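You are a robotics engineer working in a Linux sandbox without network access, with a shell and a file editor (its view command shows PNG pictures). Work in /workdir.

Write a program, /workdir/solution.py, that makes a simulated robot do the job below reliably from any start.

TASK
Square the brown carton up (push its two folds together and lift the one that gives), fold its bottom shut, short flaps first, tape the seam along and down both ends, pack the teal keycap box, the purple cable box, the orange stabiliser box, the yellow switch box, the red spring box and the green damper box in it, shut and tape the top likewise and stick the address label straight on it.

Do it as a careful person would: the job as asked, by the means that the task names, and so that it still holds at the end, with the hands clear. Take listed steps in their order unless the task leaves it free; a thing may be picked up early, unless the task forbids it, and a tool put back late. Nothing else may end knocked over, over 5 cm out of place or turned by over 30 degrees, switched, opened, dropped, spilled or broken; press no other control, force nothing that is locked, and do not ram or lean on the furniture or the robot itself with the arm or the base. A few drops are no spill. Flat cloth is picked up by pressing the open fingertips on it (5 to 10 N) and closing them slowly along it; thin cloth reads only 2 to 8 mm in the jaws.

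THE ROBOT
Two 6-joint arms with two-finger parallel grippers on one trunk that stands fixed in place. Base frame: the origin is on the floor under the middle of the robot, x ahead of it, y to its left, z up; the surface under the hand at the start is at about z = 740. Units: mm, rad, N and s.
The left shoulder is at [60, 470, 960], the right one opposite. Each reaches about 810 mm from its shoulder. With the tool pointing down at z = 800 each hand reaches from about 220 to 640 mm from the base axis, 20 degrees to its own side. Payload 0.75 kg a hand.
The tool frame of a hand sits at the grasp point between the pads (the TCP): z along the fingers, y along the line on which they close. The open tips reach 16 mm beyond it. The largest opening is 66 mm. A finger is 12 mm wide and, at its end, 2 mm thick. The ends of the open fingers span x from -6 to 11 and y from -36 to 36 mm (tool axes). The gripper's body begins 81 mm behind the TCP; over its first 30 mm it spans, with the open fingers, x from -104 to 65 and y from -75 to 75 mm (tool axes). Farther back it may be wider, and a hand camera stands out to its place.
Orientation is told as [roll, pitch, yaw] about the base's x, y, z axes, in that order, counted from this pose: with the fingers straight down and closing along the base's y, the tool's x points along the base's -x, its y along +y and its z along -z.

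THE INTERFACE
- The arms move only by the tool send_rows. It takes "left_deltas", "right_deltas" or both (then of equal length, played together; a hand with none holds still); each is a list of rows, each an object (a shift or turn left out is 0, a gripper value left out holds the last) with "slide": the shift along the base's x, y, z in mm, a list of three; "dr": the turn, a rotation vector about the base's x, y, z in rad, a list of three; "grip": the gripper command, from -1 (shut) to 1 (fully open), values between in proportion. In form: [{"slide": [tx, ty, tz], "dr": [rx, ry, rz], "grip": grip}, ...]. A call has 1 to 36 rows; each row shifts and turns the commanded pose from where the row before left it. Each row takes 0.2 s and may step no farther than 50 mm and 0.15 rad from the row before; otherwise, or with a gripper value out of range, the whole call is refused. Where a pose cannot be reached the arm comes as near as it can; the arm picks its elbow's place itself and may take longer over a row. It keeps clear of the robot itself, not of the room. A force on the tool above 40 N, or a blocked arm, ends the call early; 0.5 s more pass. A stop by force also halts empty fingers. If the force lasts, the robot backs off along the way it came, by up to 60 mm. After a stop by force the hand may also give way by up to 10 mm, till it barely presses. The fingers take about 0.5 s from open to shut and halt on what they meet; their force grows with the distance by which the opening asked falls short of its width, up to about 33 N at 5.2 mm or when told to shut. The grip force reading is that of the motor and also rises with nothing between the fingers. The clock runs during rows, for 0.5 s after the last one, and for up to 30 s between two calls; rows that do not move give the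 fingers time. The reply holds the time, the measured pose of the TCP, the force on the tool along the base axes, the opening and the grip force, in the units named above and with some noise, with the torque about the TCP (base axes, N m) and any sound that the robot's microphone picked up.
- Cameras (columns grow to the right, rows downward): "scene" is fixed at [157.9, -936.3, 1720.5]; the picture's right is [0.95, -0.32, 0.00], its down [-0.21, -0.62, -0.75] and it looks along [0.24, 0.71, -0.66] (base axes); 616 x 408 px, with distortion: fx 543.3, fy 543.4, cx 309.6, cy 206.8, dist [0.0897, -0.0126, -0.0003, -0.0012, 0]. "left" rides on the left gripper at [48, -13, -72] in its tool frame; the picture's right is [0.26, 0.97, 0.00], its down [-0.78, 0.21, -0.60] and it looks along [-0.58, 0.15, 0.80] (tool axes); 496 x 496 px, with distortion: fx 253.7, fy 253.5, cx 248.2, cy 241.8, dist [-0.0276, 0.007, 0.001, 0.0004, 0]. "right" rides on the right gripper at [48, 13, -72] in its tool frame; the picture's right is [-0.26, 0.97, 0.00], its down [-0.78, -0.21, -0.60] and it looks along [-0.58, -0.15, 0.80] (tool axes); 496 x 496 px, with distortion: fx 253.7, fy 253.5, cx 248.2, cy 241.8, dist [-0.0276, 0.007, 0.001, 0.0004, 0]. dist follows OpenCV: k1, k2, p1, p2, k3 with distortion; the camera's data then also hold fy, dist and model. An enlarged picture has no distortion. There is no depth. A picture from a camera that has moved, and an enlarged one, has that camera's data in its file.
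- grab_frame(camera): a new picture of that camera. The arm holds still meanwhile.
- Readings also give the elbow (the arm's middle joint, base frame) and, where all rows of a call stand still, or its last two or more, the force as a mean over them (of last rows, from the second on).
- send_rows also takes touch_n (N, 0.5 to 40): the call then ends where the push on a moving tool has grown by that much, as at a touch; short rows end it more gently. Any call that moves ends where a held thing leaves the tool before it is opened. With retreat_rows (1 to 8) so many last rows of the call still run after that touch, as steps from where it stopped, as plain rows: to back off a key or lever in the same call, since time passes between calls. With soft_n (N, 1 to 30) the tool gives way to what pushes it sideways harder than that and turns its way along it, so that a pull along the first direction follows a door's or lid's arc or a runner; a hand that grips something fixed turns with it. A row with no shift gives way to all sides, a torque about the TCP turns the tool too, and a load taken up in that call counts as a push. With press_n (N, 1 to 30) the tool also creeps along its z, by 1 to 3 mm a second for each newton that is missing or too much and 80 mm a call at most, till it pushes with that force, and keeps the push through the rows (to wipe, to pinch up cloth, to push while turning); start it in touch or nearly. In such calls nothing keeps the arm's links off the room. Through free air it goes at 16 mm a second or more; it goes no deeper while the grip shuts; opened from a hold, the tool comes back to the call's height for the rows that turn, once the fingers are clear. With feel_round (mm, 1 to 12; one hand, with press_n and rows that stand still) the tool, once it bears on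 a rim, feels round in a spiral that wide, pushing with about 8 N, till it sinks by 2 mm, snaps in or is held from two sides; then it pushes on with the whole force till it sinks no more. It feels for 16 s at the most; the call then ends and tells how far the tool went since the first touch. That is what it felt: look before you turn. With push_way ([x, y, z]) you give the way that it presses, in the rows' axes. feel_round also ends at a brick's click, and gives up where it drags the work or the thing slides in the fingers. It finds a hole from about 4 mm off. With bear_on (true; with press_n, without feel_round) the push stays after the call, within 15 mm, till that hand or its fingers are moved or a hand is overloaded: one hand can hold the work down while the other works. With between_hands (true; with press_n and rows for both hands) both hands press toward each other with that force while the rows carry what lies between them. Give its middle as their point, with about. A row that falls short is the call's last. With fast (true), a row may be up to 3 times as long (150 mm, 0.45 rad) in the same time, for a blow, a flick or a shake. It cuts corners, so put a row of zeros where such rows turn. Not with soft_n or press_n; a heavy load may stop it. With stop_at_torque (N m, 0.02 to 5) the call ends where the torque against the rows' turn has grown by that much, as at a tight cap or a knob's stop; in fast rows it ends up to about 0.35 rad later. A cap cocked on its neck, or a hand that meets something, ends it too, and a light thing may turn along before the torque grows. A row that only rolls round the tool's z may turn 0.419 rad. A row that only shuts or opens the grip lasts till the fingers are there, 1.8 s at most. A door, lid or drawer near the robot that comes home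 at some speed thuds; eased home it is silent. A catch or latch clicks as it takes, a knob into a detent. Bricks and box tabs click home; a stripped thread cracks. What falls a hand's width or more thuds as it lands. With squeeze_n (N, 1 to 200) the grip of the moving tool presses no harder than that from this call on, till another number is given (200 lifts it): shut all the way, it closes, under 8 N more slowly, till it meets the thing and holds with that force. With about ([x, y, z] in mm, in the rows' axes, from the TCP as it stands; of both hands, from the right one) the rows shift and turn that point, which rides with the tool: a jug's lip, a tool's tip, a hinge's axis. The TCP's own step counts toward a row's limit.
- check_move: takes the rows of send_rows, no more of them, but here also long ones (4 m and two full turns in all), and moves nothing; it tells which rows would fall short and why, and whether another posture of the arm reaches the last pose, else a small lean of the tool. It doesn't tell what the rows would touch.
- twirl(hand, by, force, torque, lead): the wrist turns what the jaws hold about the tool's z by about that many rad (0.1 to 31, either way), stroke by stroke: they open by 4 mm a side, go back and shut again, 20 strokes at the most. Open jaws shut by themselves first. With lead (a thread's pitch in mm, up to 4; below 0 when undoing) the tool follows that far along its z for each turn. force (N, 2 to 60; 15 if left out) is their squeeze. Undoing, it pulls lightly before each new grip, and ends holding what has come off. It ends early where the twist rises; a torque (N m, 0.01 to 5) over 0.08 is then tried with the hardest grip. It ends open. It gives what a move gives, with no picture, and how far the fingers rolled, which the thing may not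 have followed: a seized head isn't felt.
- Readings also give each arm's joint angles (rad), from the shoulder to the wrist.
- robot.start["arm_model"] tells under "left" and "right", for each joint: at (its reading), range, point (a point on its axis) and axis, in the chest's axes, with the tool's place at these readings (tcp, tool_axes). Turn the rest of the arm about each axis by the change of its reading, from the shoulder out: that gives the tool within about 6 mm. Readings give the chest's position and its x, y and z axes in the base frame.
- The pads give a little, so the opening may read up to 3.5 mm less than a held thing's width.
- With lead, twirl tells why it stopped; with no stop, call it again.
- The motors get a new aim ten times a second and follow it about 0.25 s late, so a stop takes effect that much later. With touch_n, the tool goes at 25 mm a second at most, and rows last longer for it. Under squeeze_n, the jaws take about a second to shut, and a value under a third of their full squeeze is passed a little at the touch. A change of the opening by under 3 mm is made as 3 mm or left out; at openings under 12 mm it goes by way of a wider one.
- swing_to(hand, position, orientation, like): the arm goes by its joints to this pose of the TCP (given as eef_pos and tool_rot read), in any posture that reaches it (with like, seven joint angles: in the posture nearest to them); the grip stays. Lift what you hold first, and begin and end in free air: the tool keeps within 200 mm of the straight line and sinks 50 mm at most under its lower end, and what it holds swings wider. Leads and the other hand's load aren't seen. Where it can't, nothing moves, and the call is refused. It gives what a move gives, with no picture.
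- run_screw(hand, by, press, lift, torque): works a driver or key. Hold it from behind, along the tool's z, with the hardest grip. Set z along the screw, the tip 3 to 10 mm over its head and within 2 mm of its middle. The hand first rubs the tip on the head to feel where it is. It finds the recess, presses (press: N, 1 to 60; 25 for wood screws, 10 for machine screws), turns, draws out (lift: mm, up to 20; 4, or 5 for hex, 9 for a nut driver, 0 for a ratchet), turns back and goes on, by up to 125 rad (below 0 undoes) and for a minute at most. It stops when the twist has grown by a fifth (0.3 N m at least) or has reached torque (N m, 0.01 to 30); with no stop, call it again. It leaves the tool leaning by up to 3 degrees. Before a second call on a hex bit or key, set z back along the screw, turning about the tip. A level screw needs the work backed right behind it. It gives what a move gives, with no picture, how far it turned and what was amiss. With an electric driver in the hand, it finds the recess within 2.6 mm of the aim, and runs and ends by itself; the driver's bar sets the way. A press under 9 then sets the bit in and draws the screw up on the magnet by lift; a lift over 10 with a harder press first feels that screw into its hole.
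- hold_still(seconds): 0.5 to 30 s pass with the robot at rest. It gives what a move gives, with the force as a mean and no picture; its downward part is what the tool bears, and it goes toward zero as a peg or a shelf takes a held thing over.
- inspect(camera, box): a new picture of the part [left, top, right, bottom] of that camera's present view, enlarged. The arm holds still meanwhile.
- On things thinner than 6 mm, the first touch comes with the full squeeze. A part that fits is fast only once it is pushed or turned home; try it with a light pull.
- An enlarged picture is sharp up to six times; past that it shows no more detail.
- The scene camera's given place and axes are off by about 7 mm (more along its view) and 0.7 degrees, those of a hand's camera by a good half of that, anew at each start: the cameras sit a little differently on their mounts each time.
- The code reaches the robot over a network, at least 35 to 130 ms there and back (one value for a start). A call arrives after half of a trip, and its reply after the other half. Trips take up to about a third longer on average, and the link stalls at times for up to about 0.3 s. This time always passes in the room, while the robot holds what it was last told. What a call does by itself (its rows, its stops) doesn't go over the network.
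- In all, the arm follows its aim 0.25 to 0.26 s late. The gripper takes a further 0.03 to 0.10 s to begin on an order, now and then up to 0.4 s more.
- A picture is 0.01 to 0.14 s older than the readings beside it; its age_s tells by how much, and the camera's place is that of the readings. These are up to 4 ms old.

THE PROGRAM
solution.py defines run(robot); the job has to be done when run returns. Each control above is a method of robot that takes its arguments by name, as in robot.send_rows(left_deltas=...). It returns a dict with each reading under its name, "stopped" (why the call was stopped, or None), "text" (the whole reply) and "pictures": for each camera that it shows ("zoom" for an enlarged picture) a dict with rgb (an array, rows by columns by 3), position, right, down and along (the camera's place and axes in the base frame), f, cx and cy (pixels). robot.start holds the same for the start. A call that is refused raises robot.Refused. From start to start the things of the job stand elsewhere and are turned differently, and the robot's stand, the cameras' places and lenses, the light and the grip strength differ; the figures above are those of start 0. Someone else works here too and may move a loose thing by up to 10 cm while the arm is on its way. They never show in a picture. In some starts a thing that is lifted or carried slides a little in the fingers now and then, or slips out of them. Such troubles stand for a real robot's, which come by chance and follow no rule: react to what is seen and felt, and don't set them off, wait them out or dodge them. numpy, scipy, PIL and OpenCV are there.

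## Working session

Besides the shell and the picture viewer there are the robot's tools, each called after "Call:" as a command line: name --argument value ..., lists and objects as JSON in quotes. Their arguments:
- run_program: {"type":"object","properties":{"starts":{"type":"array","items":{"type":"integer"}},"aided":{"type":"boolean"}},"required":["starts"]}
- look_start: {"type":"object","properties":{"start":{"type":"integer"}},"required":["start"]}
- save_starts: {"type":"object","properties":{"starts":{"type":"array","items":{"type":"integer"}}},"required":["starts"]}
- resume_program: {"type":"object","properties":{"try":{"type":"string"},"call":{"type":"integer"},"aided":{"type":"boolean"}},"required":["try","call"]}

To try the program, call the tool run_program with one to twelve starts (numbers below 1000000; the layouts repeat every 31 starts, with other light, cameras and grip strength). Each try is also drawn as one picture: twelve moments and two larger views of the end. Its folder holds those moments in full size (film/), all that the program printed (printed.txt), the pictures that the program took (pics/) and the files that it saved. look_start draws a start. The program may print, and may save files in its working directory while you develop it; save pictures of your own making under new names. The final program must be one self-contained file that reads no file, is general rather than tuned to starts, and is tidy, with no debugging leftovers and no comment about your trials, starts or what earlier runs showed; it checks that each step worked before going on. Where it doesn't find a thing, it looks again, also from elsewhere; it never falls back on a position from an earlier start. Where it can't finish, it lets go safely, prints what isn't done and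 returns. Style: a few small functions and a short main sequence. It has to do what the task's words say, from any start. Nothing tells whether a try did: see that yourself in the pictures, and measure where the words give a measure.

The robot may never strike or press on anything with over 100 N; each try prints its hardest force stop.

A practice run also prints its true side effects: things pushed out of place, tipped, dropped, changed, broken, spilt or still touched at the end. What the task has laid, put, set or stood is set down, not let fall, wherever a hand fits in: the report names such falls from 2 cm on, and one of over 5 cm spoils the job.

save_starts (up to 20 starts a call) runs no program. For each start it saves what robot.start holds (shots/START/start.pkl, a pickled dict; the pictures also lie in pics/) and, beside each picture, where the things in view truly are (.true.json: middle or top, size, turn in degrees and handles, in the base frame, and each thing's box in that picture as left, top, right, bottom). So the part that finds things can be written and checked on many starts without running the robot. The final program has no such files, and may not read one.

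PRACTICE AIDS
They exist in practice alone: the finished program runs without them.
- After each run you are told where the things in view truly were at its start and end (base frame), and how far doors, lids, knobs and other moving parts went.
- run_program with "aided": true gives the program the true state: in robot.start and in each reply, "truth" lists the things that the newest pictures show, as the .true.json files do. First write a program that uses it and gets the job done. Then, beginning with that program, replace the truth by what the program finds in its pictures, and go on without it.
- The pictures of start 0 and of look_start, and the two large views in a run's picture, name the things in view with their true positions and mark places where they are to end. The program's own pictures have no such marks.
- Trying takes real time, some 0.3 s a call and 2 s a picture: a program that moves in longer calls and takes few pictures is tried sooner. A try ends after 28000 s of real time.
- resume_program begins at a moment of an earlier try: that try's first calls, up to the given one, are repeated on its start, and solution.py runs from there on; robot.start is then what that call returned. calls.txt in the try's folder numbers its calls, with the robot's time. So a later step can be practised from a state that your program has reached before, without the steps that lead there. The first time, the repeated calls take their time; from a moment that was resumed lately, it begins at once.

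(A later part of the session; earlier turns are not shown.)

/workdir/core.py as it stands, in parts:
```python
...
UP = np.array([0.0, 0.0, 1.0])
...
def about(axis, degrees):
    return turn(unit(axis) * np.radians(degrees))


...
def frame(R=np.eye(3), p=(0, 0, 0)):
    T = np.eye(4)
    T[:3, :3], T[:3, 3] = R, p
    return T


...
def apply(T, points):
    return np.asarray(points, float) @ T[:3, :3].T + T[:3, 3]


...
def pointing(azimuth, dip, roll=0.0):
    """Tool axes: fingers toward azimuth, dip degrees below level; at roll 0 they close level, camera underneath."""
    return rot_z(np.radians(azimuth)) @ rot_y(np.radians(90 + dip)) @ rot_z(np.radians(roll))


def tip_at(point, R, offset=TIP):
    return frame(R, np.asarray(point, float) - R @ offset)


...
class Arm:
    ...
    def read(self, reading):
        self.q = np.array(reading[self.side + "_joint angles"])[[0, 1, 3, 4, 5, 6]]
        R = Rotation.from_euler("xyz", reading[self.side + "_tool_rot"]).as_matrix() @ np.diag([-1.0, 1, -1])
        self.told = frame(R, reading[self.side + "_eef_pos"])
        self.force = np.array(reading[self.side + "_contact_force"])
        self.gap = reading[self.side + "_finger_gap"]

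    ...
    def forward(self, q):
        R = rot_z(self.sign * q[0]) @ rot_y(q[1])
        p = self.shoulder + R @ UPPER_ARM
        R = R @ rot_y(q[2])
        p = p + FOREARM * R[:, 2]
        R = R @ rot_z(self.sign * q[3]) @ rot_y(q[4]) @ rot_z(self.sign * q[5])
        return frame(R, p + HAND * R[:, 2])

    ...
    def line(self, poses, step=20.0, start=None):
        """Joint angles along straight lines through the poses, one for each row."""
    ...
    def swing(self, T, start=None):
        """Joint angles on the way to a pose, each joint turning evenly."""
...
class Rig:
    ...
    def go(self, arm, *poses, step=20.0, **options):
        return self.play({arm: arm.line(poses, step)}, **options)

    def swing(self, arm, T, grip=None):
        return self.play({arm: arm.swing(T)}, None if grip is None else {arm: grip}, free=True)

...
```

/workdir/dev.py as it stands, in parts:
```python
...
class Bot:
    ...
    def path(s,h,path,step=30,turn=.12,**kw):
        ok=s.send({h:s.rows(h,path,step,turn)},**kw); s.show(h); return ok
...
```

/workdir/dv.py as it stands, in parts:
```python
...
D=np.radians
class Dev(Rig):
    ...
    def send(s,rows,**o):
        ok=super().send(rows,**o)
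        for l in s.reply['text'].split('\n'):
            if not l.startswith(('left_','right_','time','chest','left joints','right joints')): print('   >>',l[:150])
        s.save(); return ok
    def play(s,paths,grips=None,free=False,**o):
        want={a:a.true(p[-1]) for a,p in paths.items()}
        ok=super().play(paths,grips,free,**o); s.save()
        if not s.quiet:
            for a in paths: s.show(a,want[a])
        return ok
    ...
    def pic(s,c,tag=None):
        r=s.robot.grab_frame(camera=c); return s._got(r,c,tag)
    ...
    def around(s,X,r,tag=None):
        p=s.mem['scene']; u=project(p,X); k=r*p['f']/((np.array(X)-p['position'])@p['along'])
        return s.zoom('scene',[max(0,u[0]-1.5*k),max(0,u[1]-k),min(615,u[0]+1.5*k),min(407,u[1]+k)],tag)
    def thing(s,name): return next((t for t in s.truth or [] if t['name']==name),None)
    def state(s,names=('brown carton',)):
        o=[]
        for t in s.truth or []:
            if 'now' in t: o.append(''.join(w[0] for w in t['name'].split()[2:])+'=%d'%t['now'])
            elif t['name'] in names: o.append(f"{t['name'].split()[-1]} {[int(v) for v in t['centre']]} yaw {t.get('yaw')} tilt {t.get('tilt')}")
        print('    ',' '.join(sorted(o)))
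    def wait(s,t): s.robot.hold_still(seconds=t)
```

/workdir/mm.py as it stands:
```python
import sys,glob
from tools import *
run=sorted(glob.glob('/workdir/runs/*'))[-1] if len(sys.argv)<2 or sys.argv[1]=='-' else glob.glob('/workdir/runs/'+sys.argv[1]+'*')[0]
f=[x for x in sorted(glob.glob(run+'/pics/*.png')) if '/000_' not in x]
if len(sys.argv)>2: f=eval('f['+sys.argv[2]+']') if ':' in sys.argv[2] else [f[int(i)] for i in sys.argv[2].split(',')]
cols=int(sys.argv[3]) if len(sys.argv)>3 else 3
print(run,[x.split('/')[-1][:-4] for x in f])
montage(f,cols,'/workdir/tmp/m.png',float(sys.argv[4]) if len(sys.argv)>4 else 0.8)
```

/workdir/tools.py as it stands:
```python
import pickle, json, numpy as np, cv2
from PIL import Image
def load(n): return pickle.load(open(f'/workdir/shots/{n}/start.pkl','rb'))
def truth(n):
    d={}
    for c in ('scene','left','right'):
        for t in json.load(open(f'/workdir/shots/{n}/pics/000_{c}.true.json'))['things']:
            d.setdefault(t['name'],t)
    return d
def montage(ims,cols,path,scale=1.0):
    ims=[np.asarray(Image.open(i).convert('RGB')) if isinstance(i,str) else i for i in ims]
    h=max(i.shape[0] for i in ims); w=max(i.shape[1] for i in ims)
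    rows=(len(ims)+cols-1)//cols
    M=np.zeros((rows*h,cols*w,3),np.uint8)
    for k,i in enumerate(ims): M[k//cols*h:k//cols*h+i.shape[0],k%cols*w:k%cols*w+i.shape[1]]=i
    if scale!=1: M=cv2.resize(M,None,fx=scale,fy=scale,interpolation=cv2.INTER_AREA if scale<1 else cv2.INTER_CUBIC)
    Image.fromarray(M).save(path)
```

View /workdir/tmp/m.png

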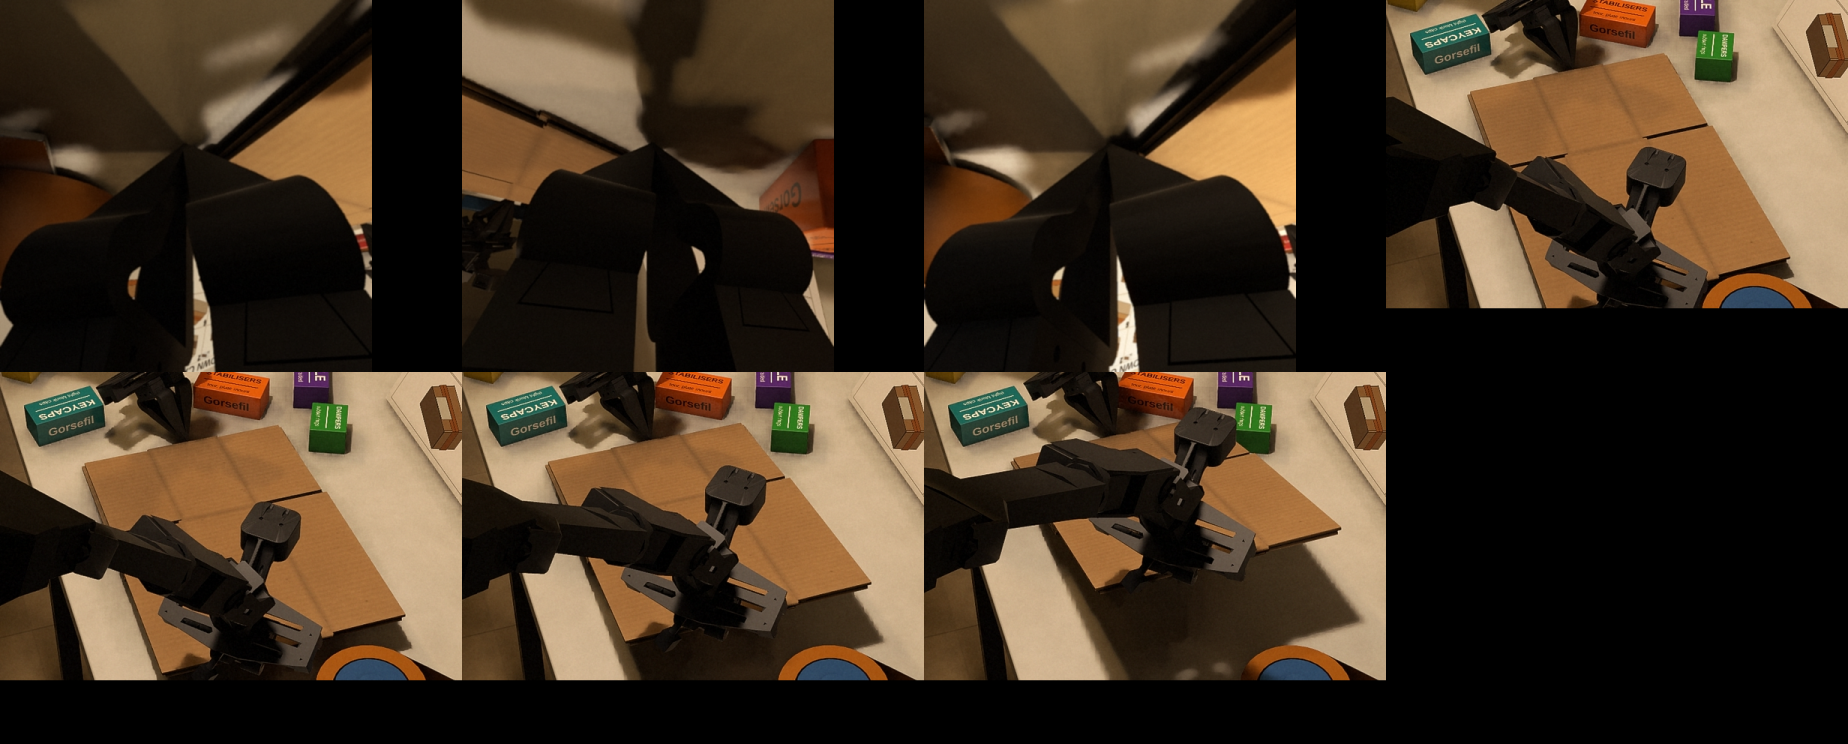

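```bash
cd /workdir; cat > solution.py <<'E'
import sys; sys.path.insert(0,'/workdir')
from dv import *
def run(robot):
    b=Dev(robot); L,R=b.arms
    # drag the blank toward the robot's middle, away from the gun
    RL,RR=pointing(-65,70),pointing(60,70)
    b.play({L:L.swing(tip_at([476,150,800],RL)),R:R.swing(tip_at([440,-130,810],RR))},{L:-1,R:-1},free=True)
    b.play({L:L.line([tip_at([476,150,742],RL)],10),R:R.line([tip_at([440,-130,747],RR)],10)})
    b.play({L:L.line([tip_at([406,150,742],RL)],10),R:R.line([tip_at([370,-130,747],RR)],10)})
    b.play({L:L.line([tip_at([406,150,800],RL)],10),R:R.line([tip_at([370,-130,800],RR)],10)},free=True)
    for dipL,dipR,roll in ((70,70,90),(80,60,0),(50,50,0)):
        b.pic('scene'); b.state(); c=b.thing('brown carton'); C=frame(about(UP,c['yaw']+90),[*c['centre'][:2],0])
        RL,RR=C[:3,:3]@pointing(-90,dipL,roll),C[:3,:3]@pointing(90,dipR,-roll)
        P=lambda y,z: apply(C,[0,y,z])
        b.play({L:L.swing(tip_at(P(130,790),RL)),R:R.swing(tip_at(P(-290,790),RR))},free=True)
        b.play({L:L.line([tip_at(P(130,741),RL)],10),R:R.line([tip_at(P(-290,742),RR)],10)})
        b.play({L:L.line([tip_at(P(105,741),RL)],5),R:R.line([tip_at(P(-265,742),RR)],5)})
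        for f,z in ((10,760),(20,762),(28,762),(34,762)):
            b.play({L:L.line([tip_at(P(105-f,741),RL)],5),R:R.line([tip_at(P(-265+f,z),RR)],5)})
            b.around([400,0,780],170); b.state()
        b.play({L:L.line([tip_at(P(130,741),RL),tip_at(P(130,800),RL)],10),R:R.line([tip_at(P(-290,742),RR),tip_at(P(-290,800),RR)],10)},free=True)
E
```

```text
(no output)
```

Call:
run_program --starts '[0]' --aided true

```text
start 0: the program crashed; ended at 12 s after 6 calls; force stops 0; side effects: none; picture: runs/010_start0/film.png
truly, at the start (base frame, mm): brown carton middle [476.0, 90.0, 742.0], turned -90.0 degrees; teal keycap box middle [350.0, 297.0, 758.0], turned -171.0 degrees; brown carton inside top [434.0, 90.0, 823.0], turned -90.0 degrees; purple cable box middle [675.0, 276.0, 758.0], turned -111.0 degrees; orange stabiliser box middle [565.0, 276.0, 758.0], turned -35.0 degrees; yellow switch box middle [327.0, 436.0, 758.0], turned 48.0 degrees; red spring box middle [566.0, 486.0, 758.0], turned 163.0 degrees; green damper box middle [657.0, 169.0, 758.0], turned -115.0 degrees; address label middle [561.0, -400.0, 815.0], turned -90.0 degrees; brown carton back bottom flap middle [387.0, -70.0, 751.0], turned to 0.0 degrees (shut 90.0, open 0.0); brown carton front bottom flap middle [387.0, 90.0, 742.0], turned to 0.0 degrees (shut 90.0, open 0.0); brown carton left bottom flap middle [391.0, 125.0, 748.0], turned to 0.0 degrees (shut 90.0, open 0.0); brown carton right bottom flap middle [391.0, -105.0, 745.0], turned to -0.0 degrees (shut 90.0, open 0.0); brown carton back wall middle [476.0, -70.0, 751.0], turned to 178.0 degrees (shut 90.0, open 0.0); brown carton left wall middle [476.0, 125.0, 748.0], turned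 to 2.0 degrees (shut 90.0, open 0.0); brown carton right wall middle [476.0, -105.0, 745.0], turned to 2.0 degrees (shut 90.0, open 0.0)
truly, at the end (base frame, mm): brown carton middle [424.0, 88.0, 742.0], turned -92.0 degrees; teal keycap box middle [350.0, 297.0, 758.0], turned -171.0 degrees; brown carton inside top [382.0, 90.0, 823.0], turned -92.0 degrees; purple cable box middle [675.0, 276.0, 758.0], turned -111.0 degrees; orange stabiliser box middle [565.0, 276.0, 758.0], turned -35.0 degrees; yellow switch box middle [327.0, 436.0, 758.0], turned 48.0 degrees; red spring box middle [566.0, 486.0, 758.0], turned 163.0 degrees; green damper box middle [657.0, 169.0, 758.0], turned -115.0 degrees; address label middle [561.0, -400.0, 815.0], turned -90.0 degrees; brown carton right wall middle [416.0, -107.0, 745.0], turned to 2.0 degrees (shut 90.0, open 0.0); brown carton right bottom flap middle [331.0, -103.0, 745.0], turned to 0.1 degrees (shut 90.0, open 0.0); brown carton back wall middle [417.0, -72.0, 751.0], turned to 178.0 degrees (shut 90.0, open 0.0); brown carton left top flap middle [511.0, 119.0, 748.0], turned to 0.0 degrees (shut 90.0, open 0.0); brown carton back bottom flap middle [329.0, -68.0, 751.0], turned to 0.0 degrees (shut 90.0, open 0.0); brown carton right top flap middle [501.0, -111.0, 745.0], turned to -0.0 degrees (shut 90.0, open 0.0); brown carton front top flap middle [513.0, 84.0, 742.0], turned to -0.0 degrees (shut 90.0, open 0.0)
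truly, parts that move: brown carton back bottom flap turns from 90 (shut) to 0 (open) degrees: 0 at the start, 0 to 0 on the way, 0 at the end; brown carton front bottom flap turns from 90 (shut) to 0 (open) degrees: 0 at the start, 0 to 0.1 on the way, 0.1 at the end; brown carton left bottom flap turns from 90 (shut) to 0 (open) degrees: 0 at the start, 0 to 0 on the way, 0 at the end; brown carton right bottom flap turns from 90 (shut) to 0 (open) degrees: -0 at the start, -0 to 0.1 on the way, 0.1 at the end; brown carton back wall turns from 90 (shut) to 0 (open) degrees: 178 at the start, 178 to 178 on the way, 178 at the end; brown carton left wall turns from 90 (shut) to 0 (open) degrees: 2 at the start, 2 to 2 on the way, 2 at the end; brown carton right wall turns from 90 (shut) to 0 (open) degrees: 2 at the start, 2 to 2 on the way, 2 at the end; brown carton left top flap turns from 90 (shut) to 0 (open) degrees: 0 at the start, 0 to 0 on the way, 0 at the end
t3.2 l tip [470. 156. 784.] err [ -6.   6. -16.] F [-6.  5.  3.] gap 0.0
t3.2 r tip [ 439. -131.  812.] err [-1. -1.  2.] F [ 7.  6. -4.] gap 0.0
t5.2 l tip [479. 146. 751.] err [ 3. -4.  9.] F [-6.  6. 10.] gap 0.0
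t5.2 r tip [ 439. -130.  752.] err [-1.  0.  5.] F [-4. -4. 18.] gap 0.0
t7.4 l tip [411. 147. 754.] err [ 5. -3. 12.] F [ 7. -5. -4.] gap 0.0
t7.4 r tip [ 371. -131.  751.] err [ 1. -1.  4.] F [ 6.  6. -4.] gap 0.0
t9.2 l tip [409. 146. 810.] err [ 3. -4. 10.] F [-0.  0. -4.] gap 0.0
t9.2 r tip [ 368. -132.  800.] err [-2. -2.  0.] F [-0. -0. -5.] gap 0.0
     bbf=0 bw=178 carton [424, 88, 742] yaw -92.0 tilt 0 fbf=0 lbf=0 lw=2 rbf=0 rw=2
   >> left hand out of reach, approached as far as the arm can: row 10 (row 10: the arm can't take that pose from this posture; short by 5.0 mm and 0.087 ra
t11.9 l tip [532. 159. 848.] err [104. -59.  58.] F [-4.  2.  3.] gap 0.0
t11.9 r tip [ 390. -166.  790.] err [-24.  36.  -0.] F [-5. -2.  2.] gap 0.0
Traceback (most recent call last):
  File "solution.py", line 16, in run
    b.play({L:L.line([tip_at(P(130,741),RL)],10),R:R.line([tip_at(P(-290,742),RR)],10)})
              ~~~~~~^^^^^^^^^^^^^^^^^^^^^^^^^^^^
  File "/workdir/core.py", line 169, in line
    raise Failed(f"the {self.side} arm cannot reach {np.round(T[:3, 3])}")
core.Failed: the left arm cannot reach [426. 223. 756.]
```

```bash
cd /workdir; cat > dry.py <<'E'
"""kinematic dry run of solution.py: python3 dry.py [start]"""
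import sys,os,runpy,json
sys.path.insert(0,'/workdir')
from dv import *
import tools
class Fake:
    class Refused(Exception): pass
    def __init__(s,n):
        s.start=tools.load(n); s.start['truth']=list(tools.truth(n).values()); s.t=0; s.rig=None; s.gap={'left':66,'right':66}
    def reply(s):
        r=dict(s.start); r['time']=s.t; r['text']=''
        for a in s.rig.arms:
            T=a.forward(a.goal); r[a.side+'_eef_pos']=T[:3,3]; r[a.side+'_tool_rot']=Rotation.from_matrix(T[:3,:3]@np.diag([-1,1,-1])).as_euler('xyz')
            r[a.side+'_joint angles']=np.insert(a.goal,2,0); r[a.side+'_finger_gap']=s.gap[a.side]
        r['pictures']=dict(s.start['pictures'],zoom=s.start['pictures']['scene']); return r
    def send_rows(s,**k):
        for h in s.gap:
            for row in k.get(h+'_deltas',[]):
                if 'grip' in row: s.gap[h]=33*(row['grip']+1)
        s.t=round(s.t+.5+.2*len(k.get('left_deltas') or k.get('right_deltas')),1); return s.reply()
    def grab_frame(s,**k): return s.reply()
    inspect=hold_still=grab_frame
f=Fake(int(sys.argv[1]) if len(sys.argv)>1 else 0)
init=Dev.__init__
def patched(s,robot,src=None):
    if src: robot.start['time']=float(os.environ.get('T',1e9))
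    init(s,robot,src); f.rig=s; s.quiet=not os.environ.get('V'); s.state=lambda *a:None
    if src: f.t=max(s.log)
Dev.__init__=patched
os.chdir('/workdir/tmp'); runpy.run_path('/workdir/solution.py')['run'](f); print('dry ok',f.t)
E
sed -i 's/pointing(-90,dipL,roll),C\[:3,:3\]@pointing(90,dipR,-roll)/pointing(-90,dipL,-roll),C[:3,:3]@pointing(90,dipR,roll)/' solution.py; python3 dry.py
```

```text
   >> 
   >> 
   >> 
   >> 
   >> 
   >> 
   >> 
   >> 
   >> 
   >> 
   >> 
   >> 
   >> 
   >> 
   >> 
   >> 
   >> 
   >> 
   >> 
   >> 
   >> 
   >> 
   >> 
   >> 
   >> 
   >> 
   >> 
   >> 
dry ok 48.8
```

Call:
run_program --starts '[0]' --aided true

```text
start 0: the program ran to its end; ended at 56 s after 43 calls; force stops 6, the hardest at 41 N; side effects: none; picture: runs/011_start0/film.png
truly, at the start (base frame, mm): brown carton middle [476.0, 90.0, 742.0], turned -90.0 degrees; teal keycap box middle [350.0, 297.0, 758.0], turned -171.0 degrees; brown carton inside top [434.0, 90.0, 823.0], turned -90.0 degrees; purple cable box middle [675.0, 276.0, 758.0], turned -111.0 degrees; orange stabiliser box middle [565.0, 276.0, 758.0], turned -35.0 degrees; yellow switch box middle [327.0, 436.0, 758.0], turned 48.0 degrees; red spring box middle [566.0, 486.0, 758.0], turned 163.0 degrees; green damper box middle [657.0, 169.0, 758.0], turned -115.0 degrees; address label middle [561.0, -400.0, 815.0], turned -90.0 degrees; brown carton back bottom flap middle [387.0, -70.0, 751.0], turned to 0.0 degrees (shut 90.0, open 0.0); brown carton front bottom flap middle [387.0, 90.0, 742.0], turned to 0.0 degrees (shut 90.0, open 0.0); brown carton left bottom flap middle [391.0, 125.0, 748.0], turned to 0.0 degrees (shut 90.0, open 0.0); brown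 carton right bottom flap middle [391.0, -105.0, 745.0], turned to -0.0 degrees (shut 90.0, open 0.0); brown carton back wall middle [476.0, -70.0, 751.0], turned to 178.0 degrees (shut 90.0, open 0.0); brown carton left wall middle [476.0, 125.0, 748.0], turned to 2.0 degrees (shut 90.0, open 0.0); brown carton right wall middle [476.0, -105.0, 745.0], turned to 2.0 degrees (shut 90.0, open 0.0)
truly, at the end (base frame, mm): brown carton middle [471.0, 91.0, 742.0], turned -96.0 degrees; teal keycap box middle [350.0, 297.0, 758.0], turned -171.0 degrees; brown carton inside top [430.0, 95.0, 823.0], turned -96.0 degrees; purple cable box middle [675.0, 276.0, 758.0], turned -111.0 degrees; orange stabiliser box middle [565.0, 276.0, 758.0], turned -35.0 degrees; yellow switch box middle [327.0, 436.0, 758.0], turned 48.0 degrees; red spring box middle [566.0, 486.0, 758.0], turned 163.0 degrees; green damper box middle [657.0, 169.0, 758.0], turned -115.0 degrees; address label middle [561.0, -400.0, 815.0], turned -90.0 degrees; blue tape gun middle [494.0, -266.0, 769.0], turned 12.0 degrees; brown carton left wall middle [475.0, 126.0, 748.0], turned to 2.0 degrees (shut 90.0, open 0.0); brown carton right wall middle [451.0, -103.0, 745.0], turned to 2.0 degrees (shut 90.0, open 0.0); brown carton left bottom flap middle [391.0, 135.0, 748.0], turned to 0.0 degrees (shut 90.0, open 0.0); brown carton right bottom flap middle [366.0, -94.0, 745.0], turned to 0.0 degrees (shut 90.0, open 0.0); brown carton back wall middle [455.0, -68.0, 751.0], turned to 178.0 degrees (shut 90.0, open 0.0); brown carton right top flap middle [535.0, -112.0, 745.0], turned to -0.0 degrees (shut 90.0, open 0.0)
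truly, parts that move: brown carton back bottom flap turns from 90 (shut) to 0 (open) degrees: 0 at the start, 0 to 0 on the way, 0 at the end; brown carton front bottom flap turns from 90 (shut) to 0 (open) degrees: 0 at the start, 0 to 0.1 on the way, 0.1 at the end; brown carton left bottom flap turns from 90 (shut) to 0 (open) degrees: 0 at the start, 0 to 0 on the way, 0 at the end; brown carton right bottom flap turns from 90 (shut) to 0 (open) degrees: -0 at the start, -0 to 0.1 on the way, 0 at the end; brown carton back wall turns from 90 (shut) to 0 (open) degrees: 178 at the start, 174.5 to 178 on the way, 178 at the end; brown carton left wall turns from 90 (shut) to 0 (open) degrees: 2 at the start, 2 to 5.5 on the way, 2 at the end; brown carton right wall turns from 90 (shut) to 0 (open) degrees: 2 at the start, 2 to 5.5 on the way, 2 at the end; brown carton left top flap turns from 90 (shut) to 0 (open) degrees: 0 at the start, 0 to 0 on the way, 0 at the end
 0.0
     bw=177 carton [453, 87, 742] yaw -94.0 tilt 0 lbf=0 ltf=0 lw=2 rbf=0 rw=2
   >> stops so far: 4, the hardest at 41 N
t40.8 l tip [447. 218. 798.] err [ 0.  0. -2.] F [-1.  1. -5.] gap 0.0
t40.8 r tip [ 425. -203.  800.] err [ 0. -1.  0.] F [ 0.  2. -4.] gap 0.0
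     bw=178 carton [453, 88, 742] yaw -94.0 tilt 0 lbf=0 ltf=0 lw=2 rbf=0 rw=2
   >> stops so far: 4, the hardest at 41 N
t42.9 l tip [461. 216. 788.] err [-1. -2. -2.] F [ 2. -0.  3.] gap 0.0
t42.9 r tip [ 432. -200.  787.] err [-1.  1. -3.] F [1. 0. 2.] gap 0.0
   >> stops so far: 4, the hardest at 41 N
t44.5 l tip [458. 218. 740.] err [-4. -0. -1.] F [-7.  2.  6.] gap 0.0
t44.5 r tip [ 433. -200.  749.] err [1. 1. 7.] F [-10.  -4.  18.] gap 0.0
   >> stops so far: 4, the hardest at 41 N
t46.2 l tip [463. 205. 740.] err [ 3. 12. -1.] F [-7. 14.  8.] gap 0.0
t46.2 r tip [ 442. -185.  749.] err [ 7. -8.  7.] F [-12. -16.  22.] gap 0.0
   >> stops so far: 4, the hardest at 41 N
t47.8 l tip [469. 204. 740.] err [10. 21. -1.] F [-8. 21.  9.] gap 0.0
t47.8 r tip [ 440. -185.  752.] err [  5. -19.  -8.] F [ -2. -18.  -6.] gap 0.0
     bw=176 carton [459, 90, 742] yaw -95.0 tilt 0 lbf=0 ltf=0 lw=3 rbf=0 rw=3
   >> stops so far: 4, the hardest at 41 N
t49.1 l tip [474. 204. 740.] err [15. 31. -1.] F [-7. 28. 12.] gap 0.0
t49.1 r tip [ 445. -186.  751.] err [  9. -29. -11.] F [-10. -31.   7.] gap 0.0
     bw=177 carton [463, 90, 742] yaw -96.0 tilt 0 lbf=0 ltf=0 lw=2 rbf=0 rw=2
   >> stops so far: 5, the hardest at 41 N
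   >> stopped in row 2 (right hand): the force on the tool passed its limit at 40 N (the readings are from after the stop); the commanded pose is now the me
t50.5 l tip [481. 204. 740.] err [23. 39. -1.] F [2. 0. 3.] gap 0.0
t50.5 r tip [ 449. -185.  750.] err [ 13. -36. -12.] F [ 0. -0.  5.] gap 0.0
     bw=177 carton [469, 91, 742] yaw -96.0 tilt 0 lbf=0 ltf=0 lw=2 rbf=0 rw=2
   >> stops so far: 6, the hardest at 41 N
   >> stopped in row 11 (left hand): the force on the tool passed its limit at 40 N (the readings are from after the stop); the commanded pose is now the me
t53.5 l tip [484. 204. 741.] err [26. 45. -0.] F [-1.  2.  5.] gap 0.0
t53.5 r tip [ 454. -186.  752.] err [ 17. -43. -10.] F [ 3. -1.  0.] gap 0.0
     bw=176 carton [472, 91, 742] yaw -96.0 tilt 0 lbf=0 ltf=0 lw=3 rbf=0 rw=3
   >> stops so far: 6, the hardest at 41 N
t55.9 l tip [463. 218. 800.] err [ 1.  1. -0.] F [ 5. -2. -6.] gap 0.0
t55.9 r tip [ 432. -201.  799.] err [-1. -0. -1.] F [ 2.  1. -6.] gap 0.0
```

```bash
cd /workdir; sed -i "s/if not l.startswith(('left_','right_','time','chest','left joints','right joints')): print('   >>',l\[:150\])/if l and not l.startswith(('left_','right_','time','chest','left joints','right joints','stops so')): print('   >>',l[:110])/" dv.py; grep -v 'stops so' runs/011*/printed.txt | sed -n 10,58p | cut -c1-110; python3 mm.py - 1:13 4 .75
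```

```text
t12.2 l tip [427. 217. 786.] err [-4. -0. -4.] F [-7.  2.  2.] gap 0.0
t12.2 r tip [ 407. -202.  786.] err [-3.  0. -4.] F [-6. -3.  2.] gap 0.0
t13.8 l tip [433. 219. 742.] err [1. 2. 1.] F [-6.  3.  4.] gap 0.0
t13.8 r tip [ 412. -203.  745.] err [ 2. -0.  3.] F [2. 1. 4.] gap 0.0
t15.6 l tip [433. 204. 740.] err [ 3. 12. -1.] F [-8. 12.  6.] gap 0.0
t15.6 r tip [ 412. -188.  741.] err [  1. -10.  -1.] F [-10. -14.   9.] gap 0.0
t17.2 l tip [439. 203. 740.] err [ 9. 22. -1.] F [-11.  22.  10.] gap 0.0
t17.2 r tip [ 417. -188.  755.] err [  5. -20.  -5.] F [ -3. -18.  -6.] gap 0.0
     bw=178 carton [432, 89, 746] yaw -93.0 tilt 2 ltf=0 lw=2 rbf=0 rtf=0 rw=2
t18.5 l tip [443. 202. 740.] err [14. 30. -1.] F [-11.  31.  13.] gap 0.0
t18.5 r tip [ 418. -189.  751.] err [  6. -31. -11.] F [-10. -32.   4.] gap 0.0
     bw=174 carton [436, 88, 742] yaw -93.0 tilt 0 ltf=0 lw=5 rbf=0 rtf=0 rw=5
   >> stopped in row 2 (left hand): the force on the tool passed its limit at 40 N (the readings are from afte
t19.7 l tip [446. 203. 740.] err [17. 39. -1.] F [ 6. -1.  2.] gap 0.0
t19.7 r tip [ 419. -190.  747.] err [  6. -40. -15.] F [ 5.  3. -1.] gap 0.0
     bw=178 carton [438, 88, 742] yaw -93.0 tilt 0 ltf=0 lw=2 rbf=0 rtf=0 rw=2
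   >> stopped in row 8 (left hand): the force on the tool passed its limit at 41 N (the readings are from afte
t22.0 l tip [448. 203. 741.] err [19. 45. -0.] F [-0.  1.  4.] gap 0.0
t22.0 r tip [ 423. -189.  749.] err [ 10. -45. -13.] F [ 4.  2. -0.] gap 0.0
     bw=178 carton [440, 88, 742] yaw -93.0 tilt 0 ltf=0 lw=2 rbf=0 rtf=0 rw=2
t24.5 l tip [432. 218. 798.] err [ 0.  1. -2.] F [-1. -0. -6.] gap 0.0
t24.5 r tip [ 410. -203.  801.] err [-0. -1.  1.] F [-0.  0. -4.] gap 0.0
     bw=178 carton [440, 88, 742] yaw -93.0 tilt 0 lbf=0 ltf=0 lw=2 rbf=0 rw=2
t28.4 l tip [442. 218. 785.] err [-5.  1. -5.] F [-6.  5.  1.] gap 0.0
t28.4 r tip [ 423. -201.  785.] err [-2.  1. -5.] F [-1. -0.  3.] gap 0.0
t29.9 l tip [448. 218. 742.] err [1. 0. 1.] F [ 2. -0.  3.] gap 0.0
t29.9 r tip [ 424. -201.  745.] err [-1.  1.  3.] F [-1. -4. 11.] gap 0.0
t31.7 l tip [448. 207. 741.] err [ 3. 14. -0.] F [-11.  18.   8.] gap 0.0
t31.7 r tip [ 435. -190.  745.] err [  9. -13.   3.] F [ -3. -17.  15.] gap 0.0
t33.3 l tip [452. 206. 740.] err [ 7. 23. -1.] F [-11.  26.  11.] gap 0.0
t33.3 r tip [ 433. -190.  752.] err [  6. -23.  -8.] F [ -2. -21.  -6.] gap 0.0
     bw=176 carton [446, 88, 742] yaw -94.0 tilt 0 lbf=0 ltf=0 lw=3 rbf=0 rw=3
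t34.6 l tip [457. 206. 740.] err [13. 33. -1.] F [-12.  33.  14.] gap 0.0
t34.6 r tip [ 436. -190.  749.] err [  9. -33. -13.] F [ -9. -33.   4.] gap 0.0
     bw=177 carton [449, 88, 742] yaw -94.0 tilt 0 lbf=0 ltf=0 lw=2 rbf=0 rw=2
   >> stopped in row 2 (left hand): the force on the tool passed its limit at 40 N (the readings are from afte
t35.7 l tip [459. 206. 741.] err [15. 41. -0.] F [ 6. -1.  6.] gap 0.0
t35.7 r tip [ 439. -190.  748.] err [ 11. -42. -14.] F [5. 1. 2.] gap 0.0
     bw=178 carton [452, 88, 742] yaw -94.0 tilt 0 lbf=0 ltf=0 lw=2 rbf=0 rw=2
   >> stopped in row 10 (left hand): the force on the tool passed its limit at 40 N (the readings are from aft
t38.3 l tip [461. 206. 740.] err [17. 47. -1.] F [ 0. -0.  6.] gap 0.0
t38.3 r tip [ 441. -191.  749.] err [ 13. -48. -13.] F [ 3. -0.  0.] gap 0.0
     bw=177 carton [453, 87, 742] yaw -94.0 tilt 0 lbf=0 ltf=0 lw=2 rbf=0 rw=2
t40.8 l tip [447. 218. 798.] err [ 0.  0. -2.] F [-1.  1. -5.] gap 0.0
t40.8 r tip [ 425. -203.  800.] err [ 0. -1.  0.] F [ 0.  2. -4.] gap 0.0
     bw=178 carton [453, 88, 742] yaw -94.0 tilt 0 lbf=0 ltf=0 lw=2 rbf=0 rw=2
t42.9 l tip [461. 216. 788.] err [-1. -2. -2.] F [ 2. -0.  3.] gap 0.0
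t42.9 r tip [ 432. -200.  787.] err [-1.  1. -3.] F [1. 0. 2.] gap 0.0
t44.5 l tip [458. 218. 740.] err [-4. -0. -1.] F [-7.  2.  6.] gap 0.0
/workdir/runs/011_start0 ['012_zoom', '014_zoom', '016_zoom', '019_zoom', '021_scene', '027_zoom', '029_zoom', '032_zoom', '034_zoom', '037_scene', '043_zoom', '045_zoom']
```

View /workdir/tmp/m.png

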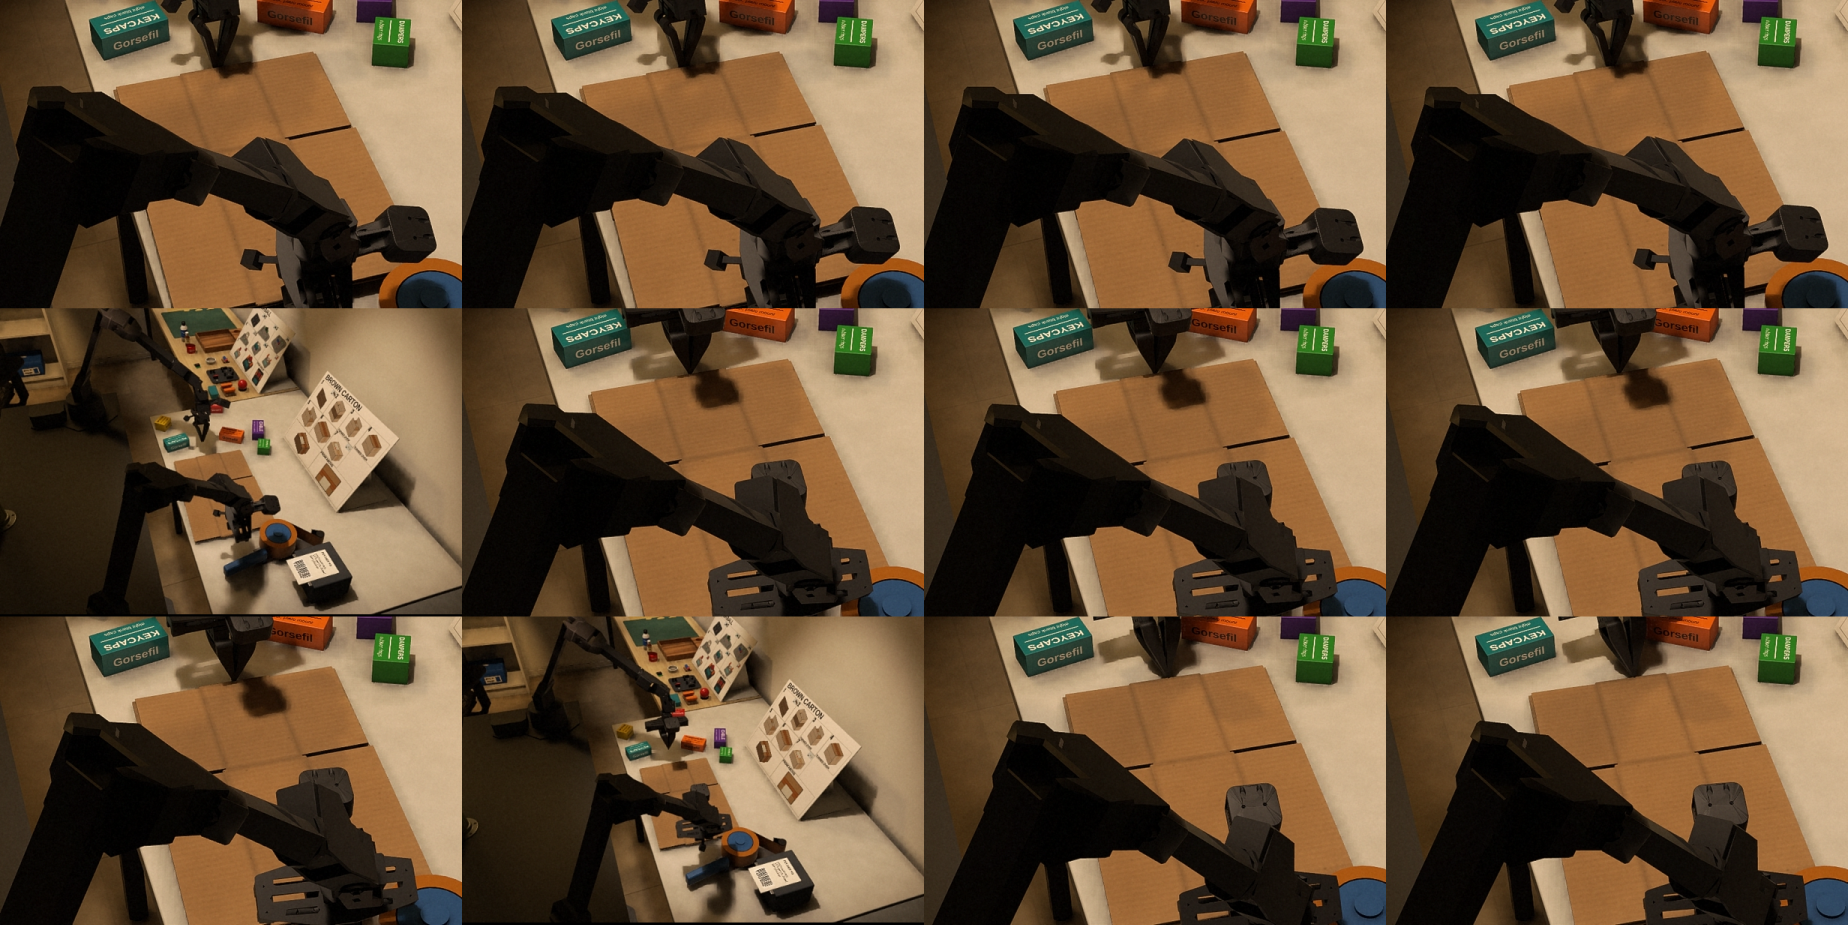

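```bash
cd /workdir; cat > solution.py <<'E'
import sys; sys.path.insert(0,'/workdir')
from dv import *
def run(robot):
    b=Dev(robot,'011'); L,R=b.arms
    b.pic('scene'); b.state(); c=b.thing('brown carton'); C=frame(about(UP,c['yaw']+90),[*c['centre'][:2],0])
    Q=C[:3,:3]; RL,RR=Q@pointing(-90,70),Q@pointing(90,70)
    P=lambda y,z: apply(C,[0,y,z])
    b.play({L:L.swing(tip_at(P(130,790),RL)),R:R.swing(tip_at(P(-290,790),RR))},free=True)
    b.play({L:L.line([tip_at(P(130,741),RL)],10),R:R.line([tip_at(P(-290,742),RR)],10)})
    b.play({L:L.line([tip_at(P(105,741),RL)],5),R:R.line([tip_at(P(-265,742),RR)],5)})
    for f,z in ((12,765),(14,785),(14,800)):
        b.play({L:L.line([tip_at(P(105-f,741),RL)],5),R:R.line([tip_at(P(-265+f,z),RR)],5)})
        b.around([400,0,780],170); b.state()
    for a,dl in ((35,60),(60,50),(90,40)):
        b.play({L:L.line([tip_at(P(108,741),Q@pointing(-90,dl))],8),R:R.line([tip_at(P(-115-160*np.cos(D(a))+5,743+155*np.sin(D(a))),Q@pointing(90,dl))],8)})
        b.around([400,0,800],200); b.state()
    for a in (75,50):
        b.go(R,tip_at(P(-115-160*np.cos(D(a))-5,743+150*np.sin(D(a))),Q@pointing(90,40)),step=8)
        b.around([400,0,800],200); b.state()
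    b.wait(10); b.pic('scene'); b.state()
E
T=9.2 python3 dry.py
```

```text
resumed at 9.2 9.2
dry ok 29.5
```

Call:
resume_program --try "011_start0" --call 4 --aided true

```text
start 0: the program ran to its end; ended at 41 s after 22 calls; force stops 1, the hardest at 40 N; side effects: post carton right is still touched; picture: runs/012_start0/film.png
truly, at the start (base frame, mm): brown carton middle [476.0, 90.0, 742.0], turned -90.0 degrees; teal keycap box middle [350.0, 297.0, 758.0], turned -171.0 degrees; brown carton inside top [434.0, 90.0, 823.0], turned -90.0 degrees; purple cable box middle [675.0, 276.0, 758.0], turned -111.0 degrees; orange stabiliser box middle [565.0, 276.0, 758.0], turned -35.0 degrees; yellow switch box middle [327.0, 436.0, 758.0], turned 48.0 degrees; red spring box middle [566.0, 486.0, 758.0], turned 163.0 degrees; green damper box middle [657.0, 169.0, 758.0], turned -115.0 degrees; address label middle [561.0, -400.0, 815.0], turned -90.0 degrees; brown carton back bottom flap middle [387.0, -70.0, 751.0], turned to 0.0 degrees (shut 90.0, open 0.0); brown carton front bottom flap middle [387.0, 90.0, 742.0], turned to 0.0 degrees (shut 90.0, open 0.0); brown carton left bottom flap middle [391.0, 125.0, 748.0], turned to 0.0 degrees (shut 90.0, open 0.0); brown carton right bottom flap middle [391.0, -105.0, 745.0], turned to -0.0 degrees (shut 90.0, open 0.0); brown carton back wall middle [476.0, -70.0, 751.0], turned to 178.0 degrees (shut 90.0, open 0.0); brown carton left wall middle [476.0, 125.0, 748.0], turned to 2.0 degrees (shut 90.0, open 0.0); brown carton right wall middle [476.0, -105.0, 745.0], turned to 2.0 degrees (shut 90.0, open 0.0)
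truly, at the end (base frame, mm): brown carton middle [438.0, 101.0, 759.0], turned -93.0 degrees; teal keycap box middle [350.0, 297.0, 758.0], turned -171.0 degrees; brown carton inside top [397.0, 116.0, 839.0], turned -93.0 degrees; purple cable box middle [675.0, 276.0, 758.0], turned -111.0 degrees; orange stabiliser box middle [565.0, 276.0, 758.0], turned -35.0 degrees; yellow switch box middle [327.0, 436.0, 758.0], turned 48.0 degrees; red spring box middle [566.0, 486.0, 758.0], turned 163.0 degrees; green damper box middle [657.0, 169.0, 758.0], turned -115.0 degrees; address label middle [561.0, -400.0, 815.0], turned -90.0 degrees; brown carton left wall middle [442.0, 154.0, 795.0], turned to 30.1 degrees (shut 90.0, open 0.0); brown carton right wall middle [428.0, -76.0, 826.0], turned to 30.1 degrees (shut 90.0, open 0.0); brown carton left top flap middle [526.0, 149.0, 795.0], turned to 0.0 degrees (shut 90.0, open 0.0); brown carton right bottom flap middle [343.0, -70.0, 826.0], turned to 0.0 degrees (shut 90.0, open 0.0); brown carton left bottom flap middle [357.0, 159.0, 795.0], turned to -0.1 degrees (shut 90.0, open 0.0); brown carton back wall middle [431.0, -23.0, 862.0], turned to 149.9 degrees (shut 90.0, open 0.0); brown carton right top flap middle [513.0, -81.0, 826.0], turned to -0.0 degrees (shut 90.0, open 0.0)
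truly, parts that move: brown carton back bottom flap turns from 90 (shut) to 0 (open) degrees: 0 at the start, 0 to 0 on the way, 0 at the end; brown carton front bottom flap turns from 90 (shut) to 0 (open) degrees: 0 at the start, 0 to 0.1 on the way, 0.1 at the end; brown carton left bottom flap turns from 90 (shut) to 0 (open) degrees: 0 at the start, -0.1 to 0 on the way, -0.1 at the end; brown carton right bottom flap turns from 90 (shut) to 0 (open) degrees: -0 at the start, -0 to 0.1 on the way, 0 at the end; brown carton back wall turns from 90 (shut) to 0 (open) degrees: 178 at the start, 138.8 to 178 on the way, 149.9 at the end; brown carton left wall turns from 90 (shut) to 0 (open) degrees: 2 at the start, 2 to 41.2 on the way, 30.1 at the end; brown carton right wall turns from 90 (shut) to 0 (open) degrees: 2 at the start, 2 to 41.2 on the way, 30.1 at the end; brown carton left top flap turns from 90 (shut) to 0 (open) degrees: 0 at the start, 0 to 0 on the way, 0 at the end
resumed at 9.2 9.2
     bbf=0 bw=178 carton [425, 87, 742] yaw -93.0 tilt 0 fbf=0 lbf=0 lw=2 rbf=0 rw=2
t11.5 l tip [429. 217. 787.] err [-3. -0. -3.] F [-5.  2.  1.] gap 0.0
t11.5 r tip [ 407. -203.  787.] err [-3.  0. -3.] F [-7. -3.  2.] gap 0.0
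t13.1 l tip [432. 218. 742.] err [0. 1. 1.] F [-4.  3.  3.] gap 0.0
t13.1 r tip [ 412. -202.  745.] err [2. 1. 3.] F [ 1. -1.  3.] gap 0.0
t14.9 l tip [434. 206. 740.] err [ 3. 14. -1.] F [-9. 17.  7.] gap 0.0
t14.9 r tip [ 415. -191.  743.] err [  4. -13.   1.] F [-10. -19.  12.] gap 0.0
t16.7 l tip [440. 205. 740.] err [10. 25. -1.] F [-10.  26.  12.] gap 0.0
t16.7 r tip [ 418. -192.  755.] err [  6. -26. -10.] F [ -2. -24.  -6.] gap 0.0
     bw=178 carton [434, 87, 746] yaw -93.0 tilt 2 lbf=0 ltf=0 lw=2 rbf=0 rtf=0 rw=2
t18.4 l tip [440. 205. 740.] err [11. 27. -1.] F [-9. 28. 13.] gap 0.0
t18.4 r tip [ 420. -190.  777.] err [  9. -27.  -8.] F [ -2. -25.  -4.] gap 0.0
     bw=178 carton [436, 87, 752] yaw -93.0 tilt 5 lbf=0 ltf=0 lw=2 rbf=0 rtf=0 rw=2
t19.9 l tip [441. 205. 739.] err [11. 27. -2.] F [-7. 27. 12.] gap 0.0
t19.9 r tip [ 423. -189.  795.] err [ 11. -26.  -5.] F [ -2. -23.  -4.] gap 0.0
     bw=178 carton [436, 88, 758] yaw -92.0 tilt 8 lbf=0 ltf=0 lw=2 rbf=0 rtf=0 rw=2
t21.4 l tip [442. 213. 740.] err [11. 18. -1.] F [ 8. 14. -4.] gap 0.0
t21.4 r tip [ 428. -171.  835.] err [ 16. -17.   3.] F [  6. -13.   2.] gap 0.0
     bw=178 carton [440, 99, 772] yaw -92.0 tilt 14 lbf=0 ltf=0 lw=2 rbf=0 rtf=0 rw=2
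t24.0 l tip [445. 222. 740.] err [15. 27. -1.] F [-2. 27. 11.] gap 0.0
t24.0 r tip [ 453. -139.  896.] err [ 37. -36.  18.] F [ -0. -36.  11.] gap 0.0
     bw=178 carton [451, 114, 791] yaw -89.0 tilt 23 lbf=0 ltf=0 lw=2 rbf=0 rtf=0 rw=2
   >> stopped in row 2 (right hand): the force on the tool passed its limit at 40 N (the readings are from after the
t25.1 l tip [440. 215. 741.] err [ 9. 20. -0.] F [-2. -4.  4.] gap 0.0
t25.1 r tip [ 454. -135.  886.] err [  34. -112.  -12.] F [ 8.  3. -3.] gap 0.0
     bw=148 carton [448, 99, 763] yaw -88.0 tilt 11 lbf=0 ltf=0 lw=31 rbf=0 rtf=0 rw=31
t27.6 r tip [419. -78. 894.] err [ 2. -4.  6.] F [ 0. -2.  2.] gap 0.0
     bw=138 carton [438, 102, 772] yaw -93.0 tilt 16 lbf=0 ltf=0 lw=41 rbf=0 rtf=0 rw=41
t30.1 r tip [ 416. -138.  872.] err [ 3. -3. 14.] F [ 7.  4. -5.] gap 0.0
     bw=149 carton [439, 101, 758] yaw -93.0 tilt 8 lbf=0 ltf=0 lw=30 rbf=0 rtf=0 rw=30
     bbf=0 bw=149 carton [438, 101, 759] yaw -93.0 tilt 8 lbf=0 ltf=0 lw=30 rbf=0 rtf=0
```

```bash
cd /workdir; python3 mm.py - 1:13 3 .8; cat runs/012*/calls.txt | head
```

```text
/workdir/runs/012_start0 ['012_zoom', '014_zoom', '016_zoom', '019_zoom', '021_zoom', '024_zoom', '026_zoom', '028_zoom', '032_scene']
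1 3.2 s send_rows
2 5.2 s send_rows
3 7.4 s send_rows
4 9.2 s send_rows
5 9.3 s grab_frame
6 11.5 s send_rows
7 13.1 s send_rows
8 14.9 s send_rows
9 16.7 s send_rows
10 16.8 s inspect
```

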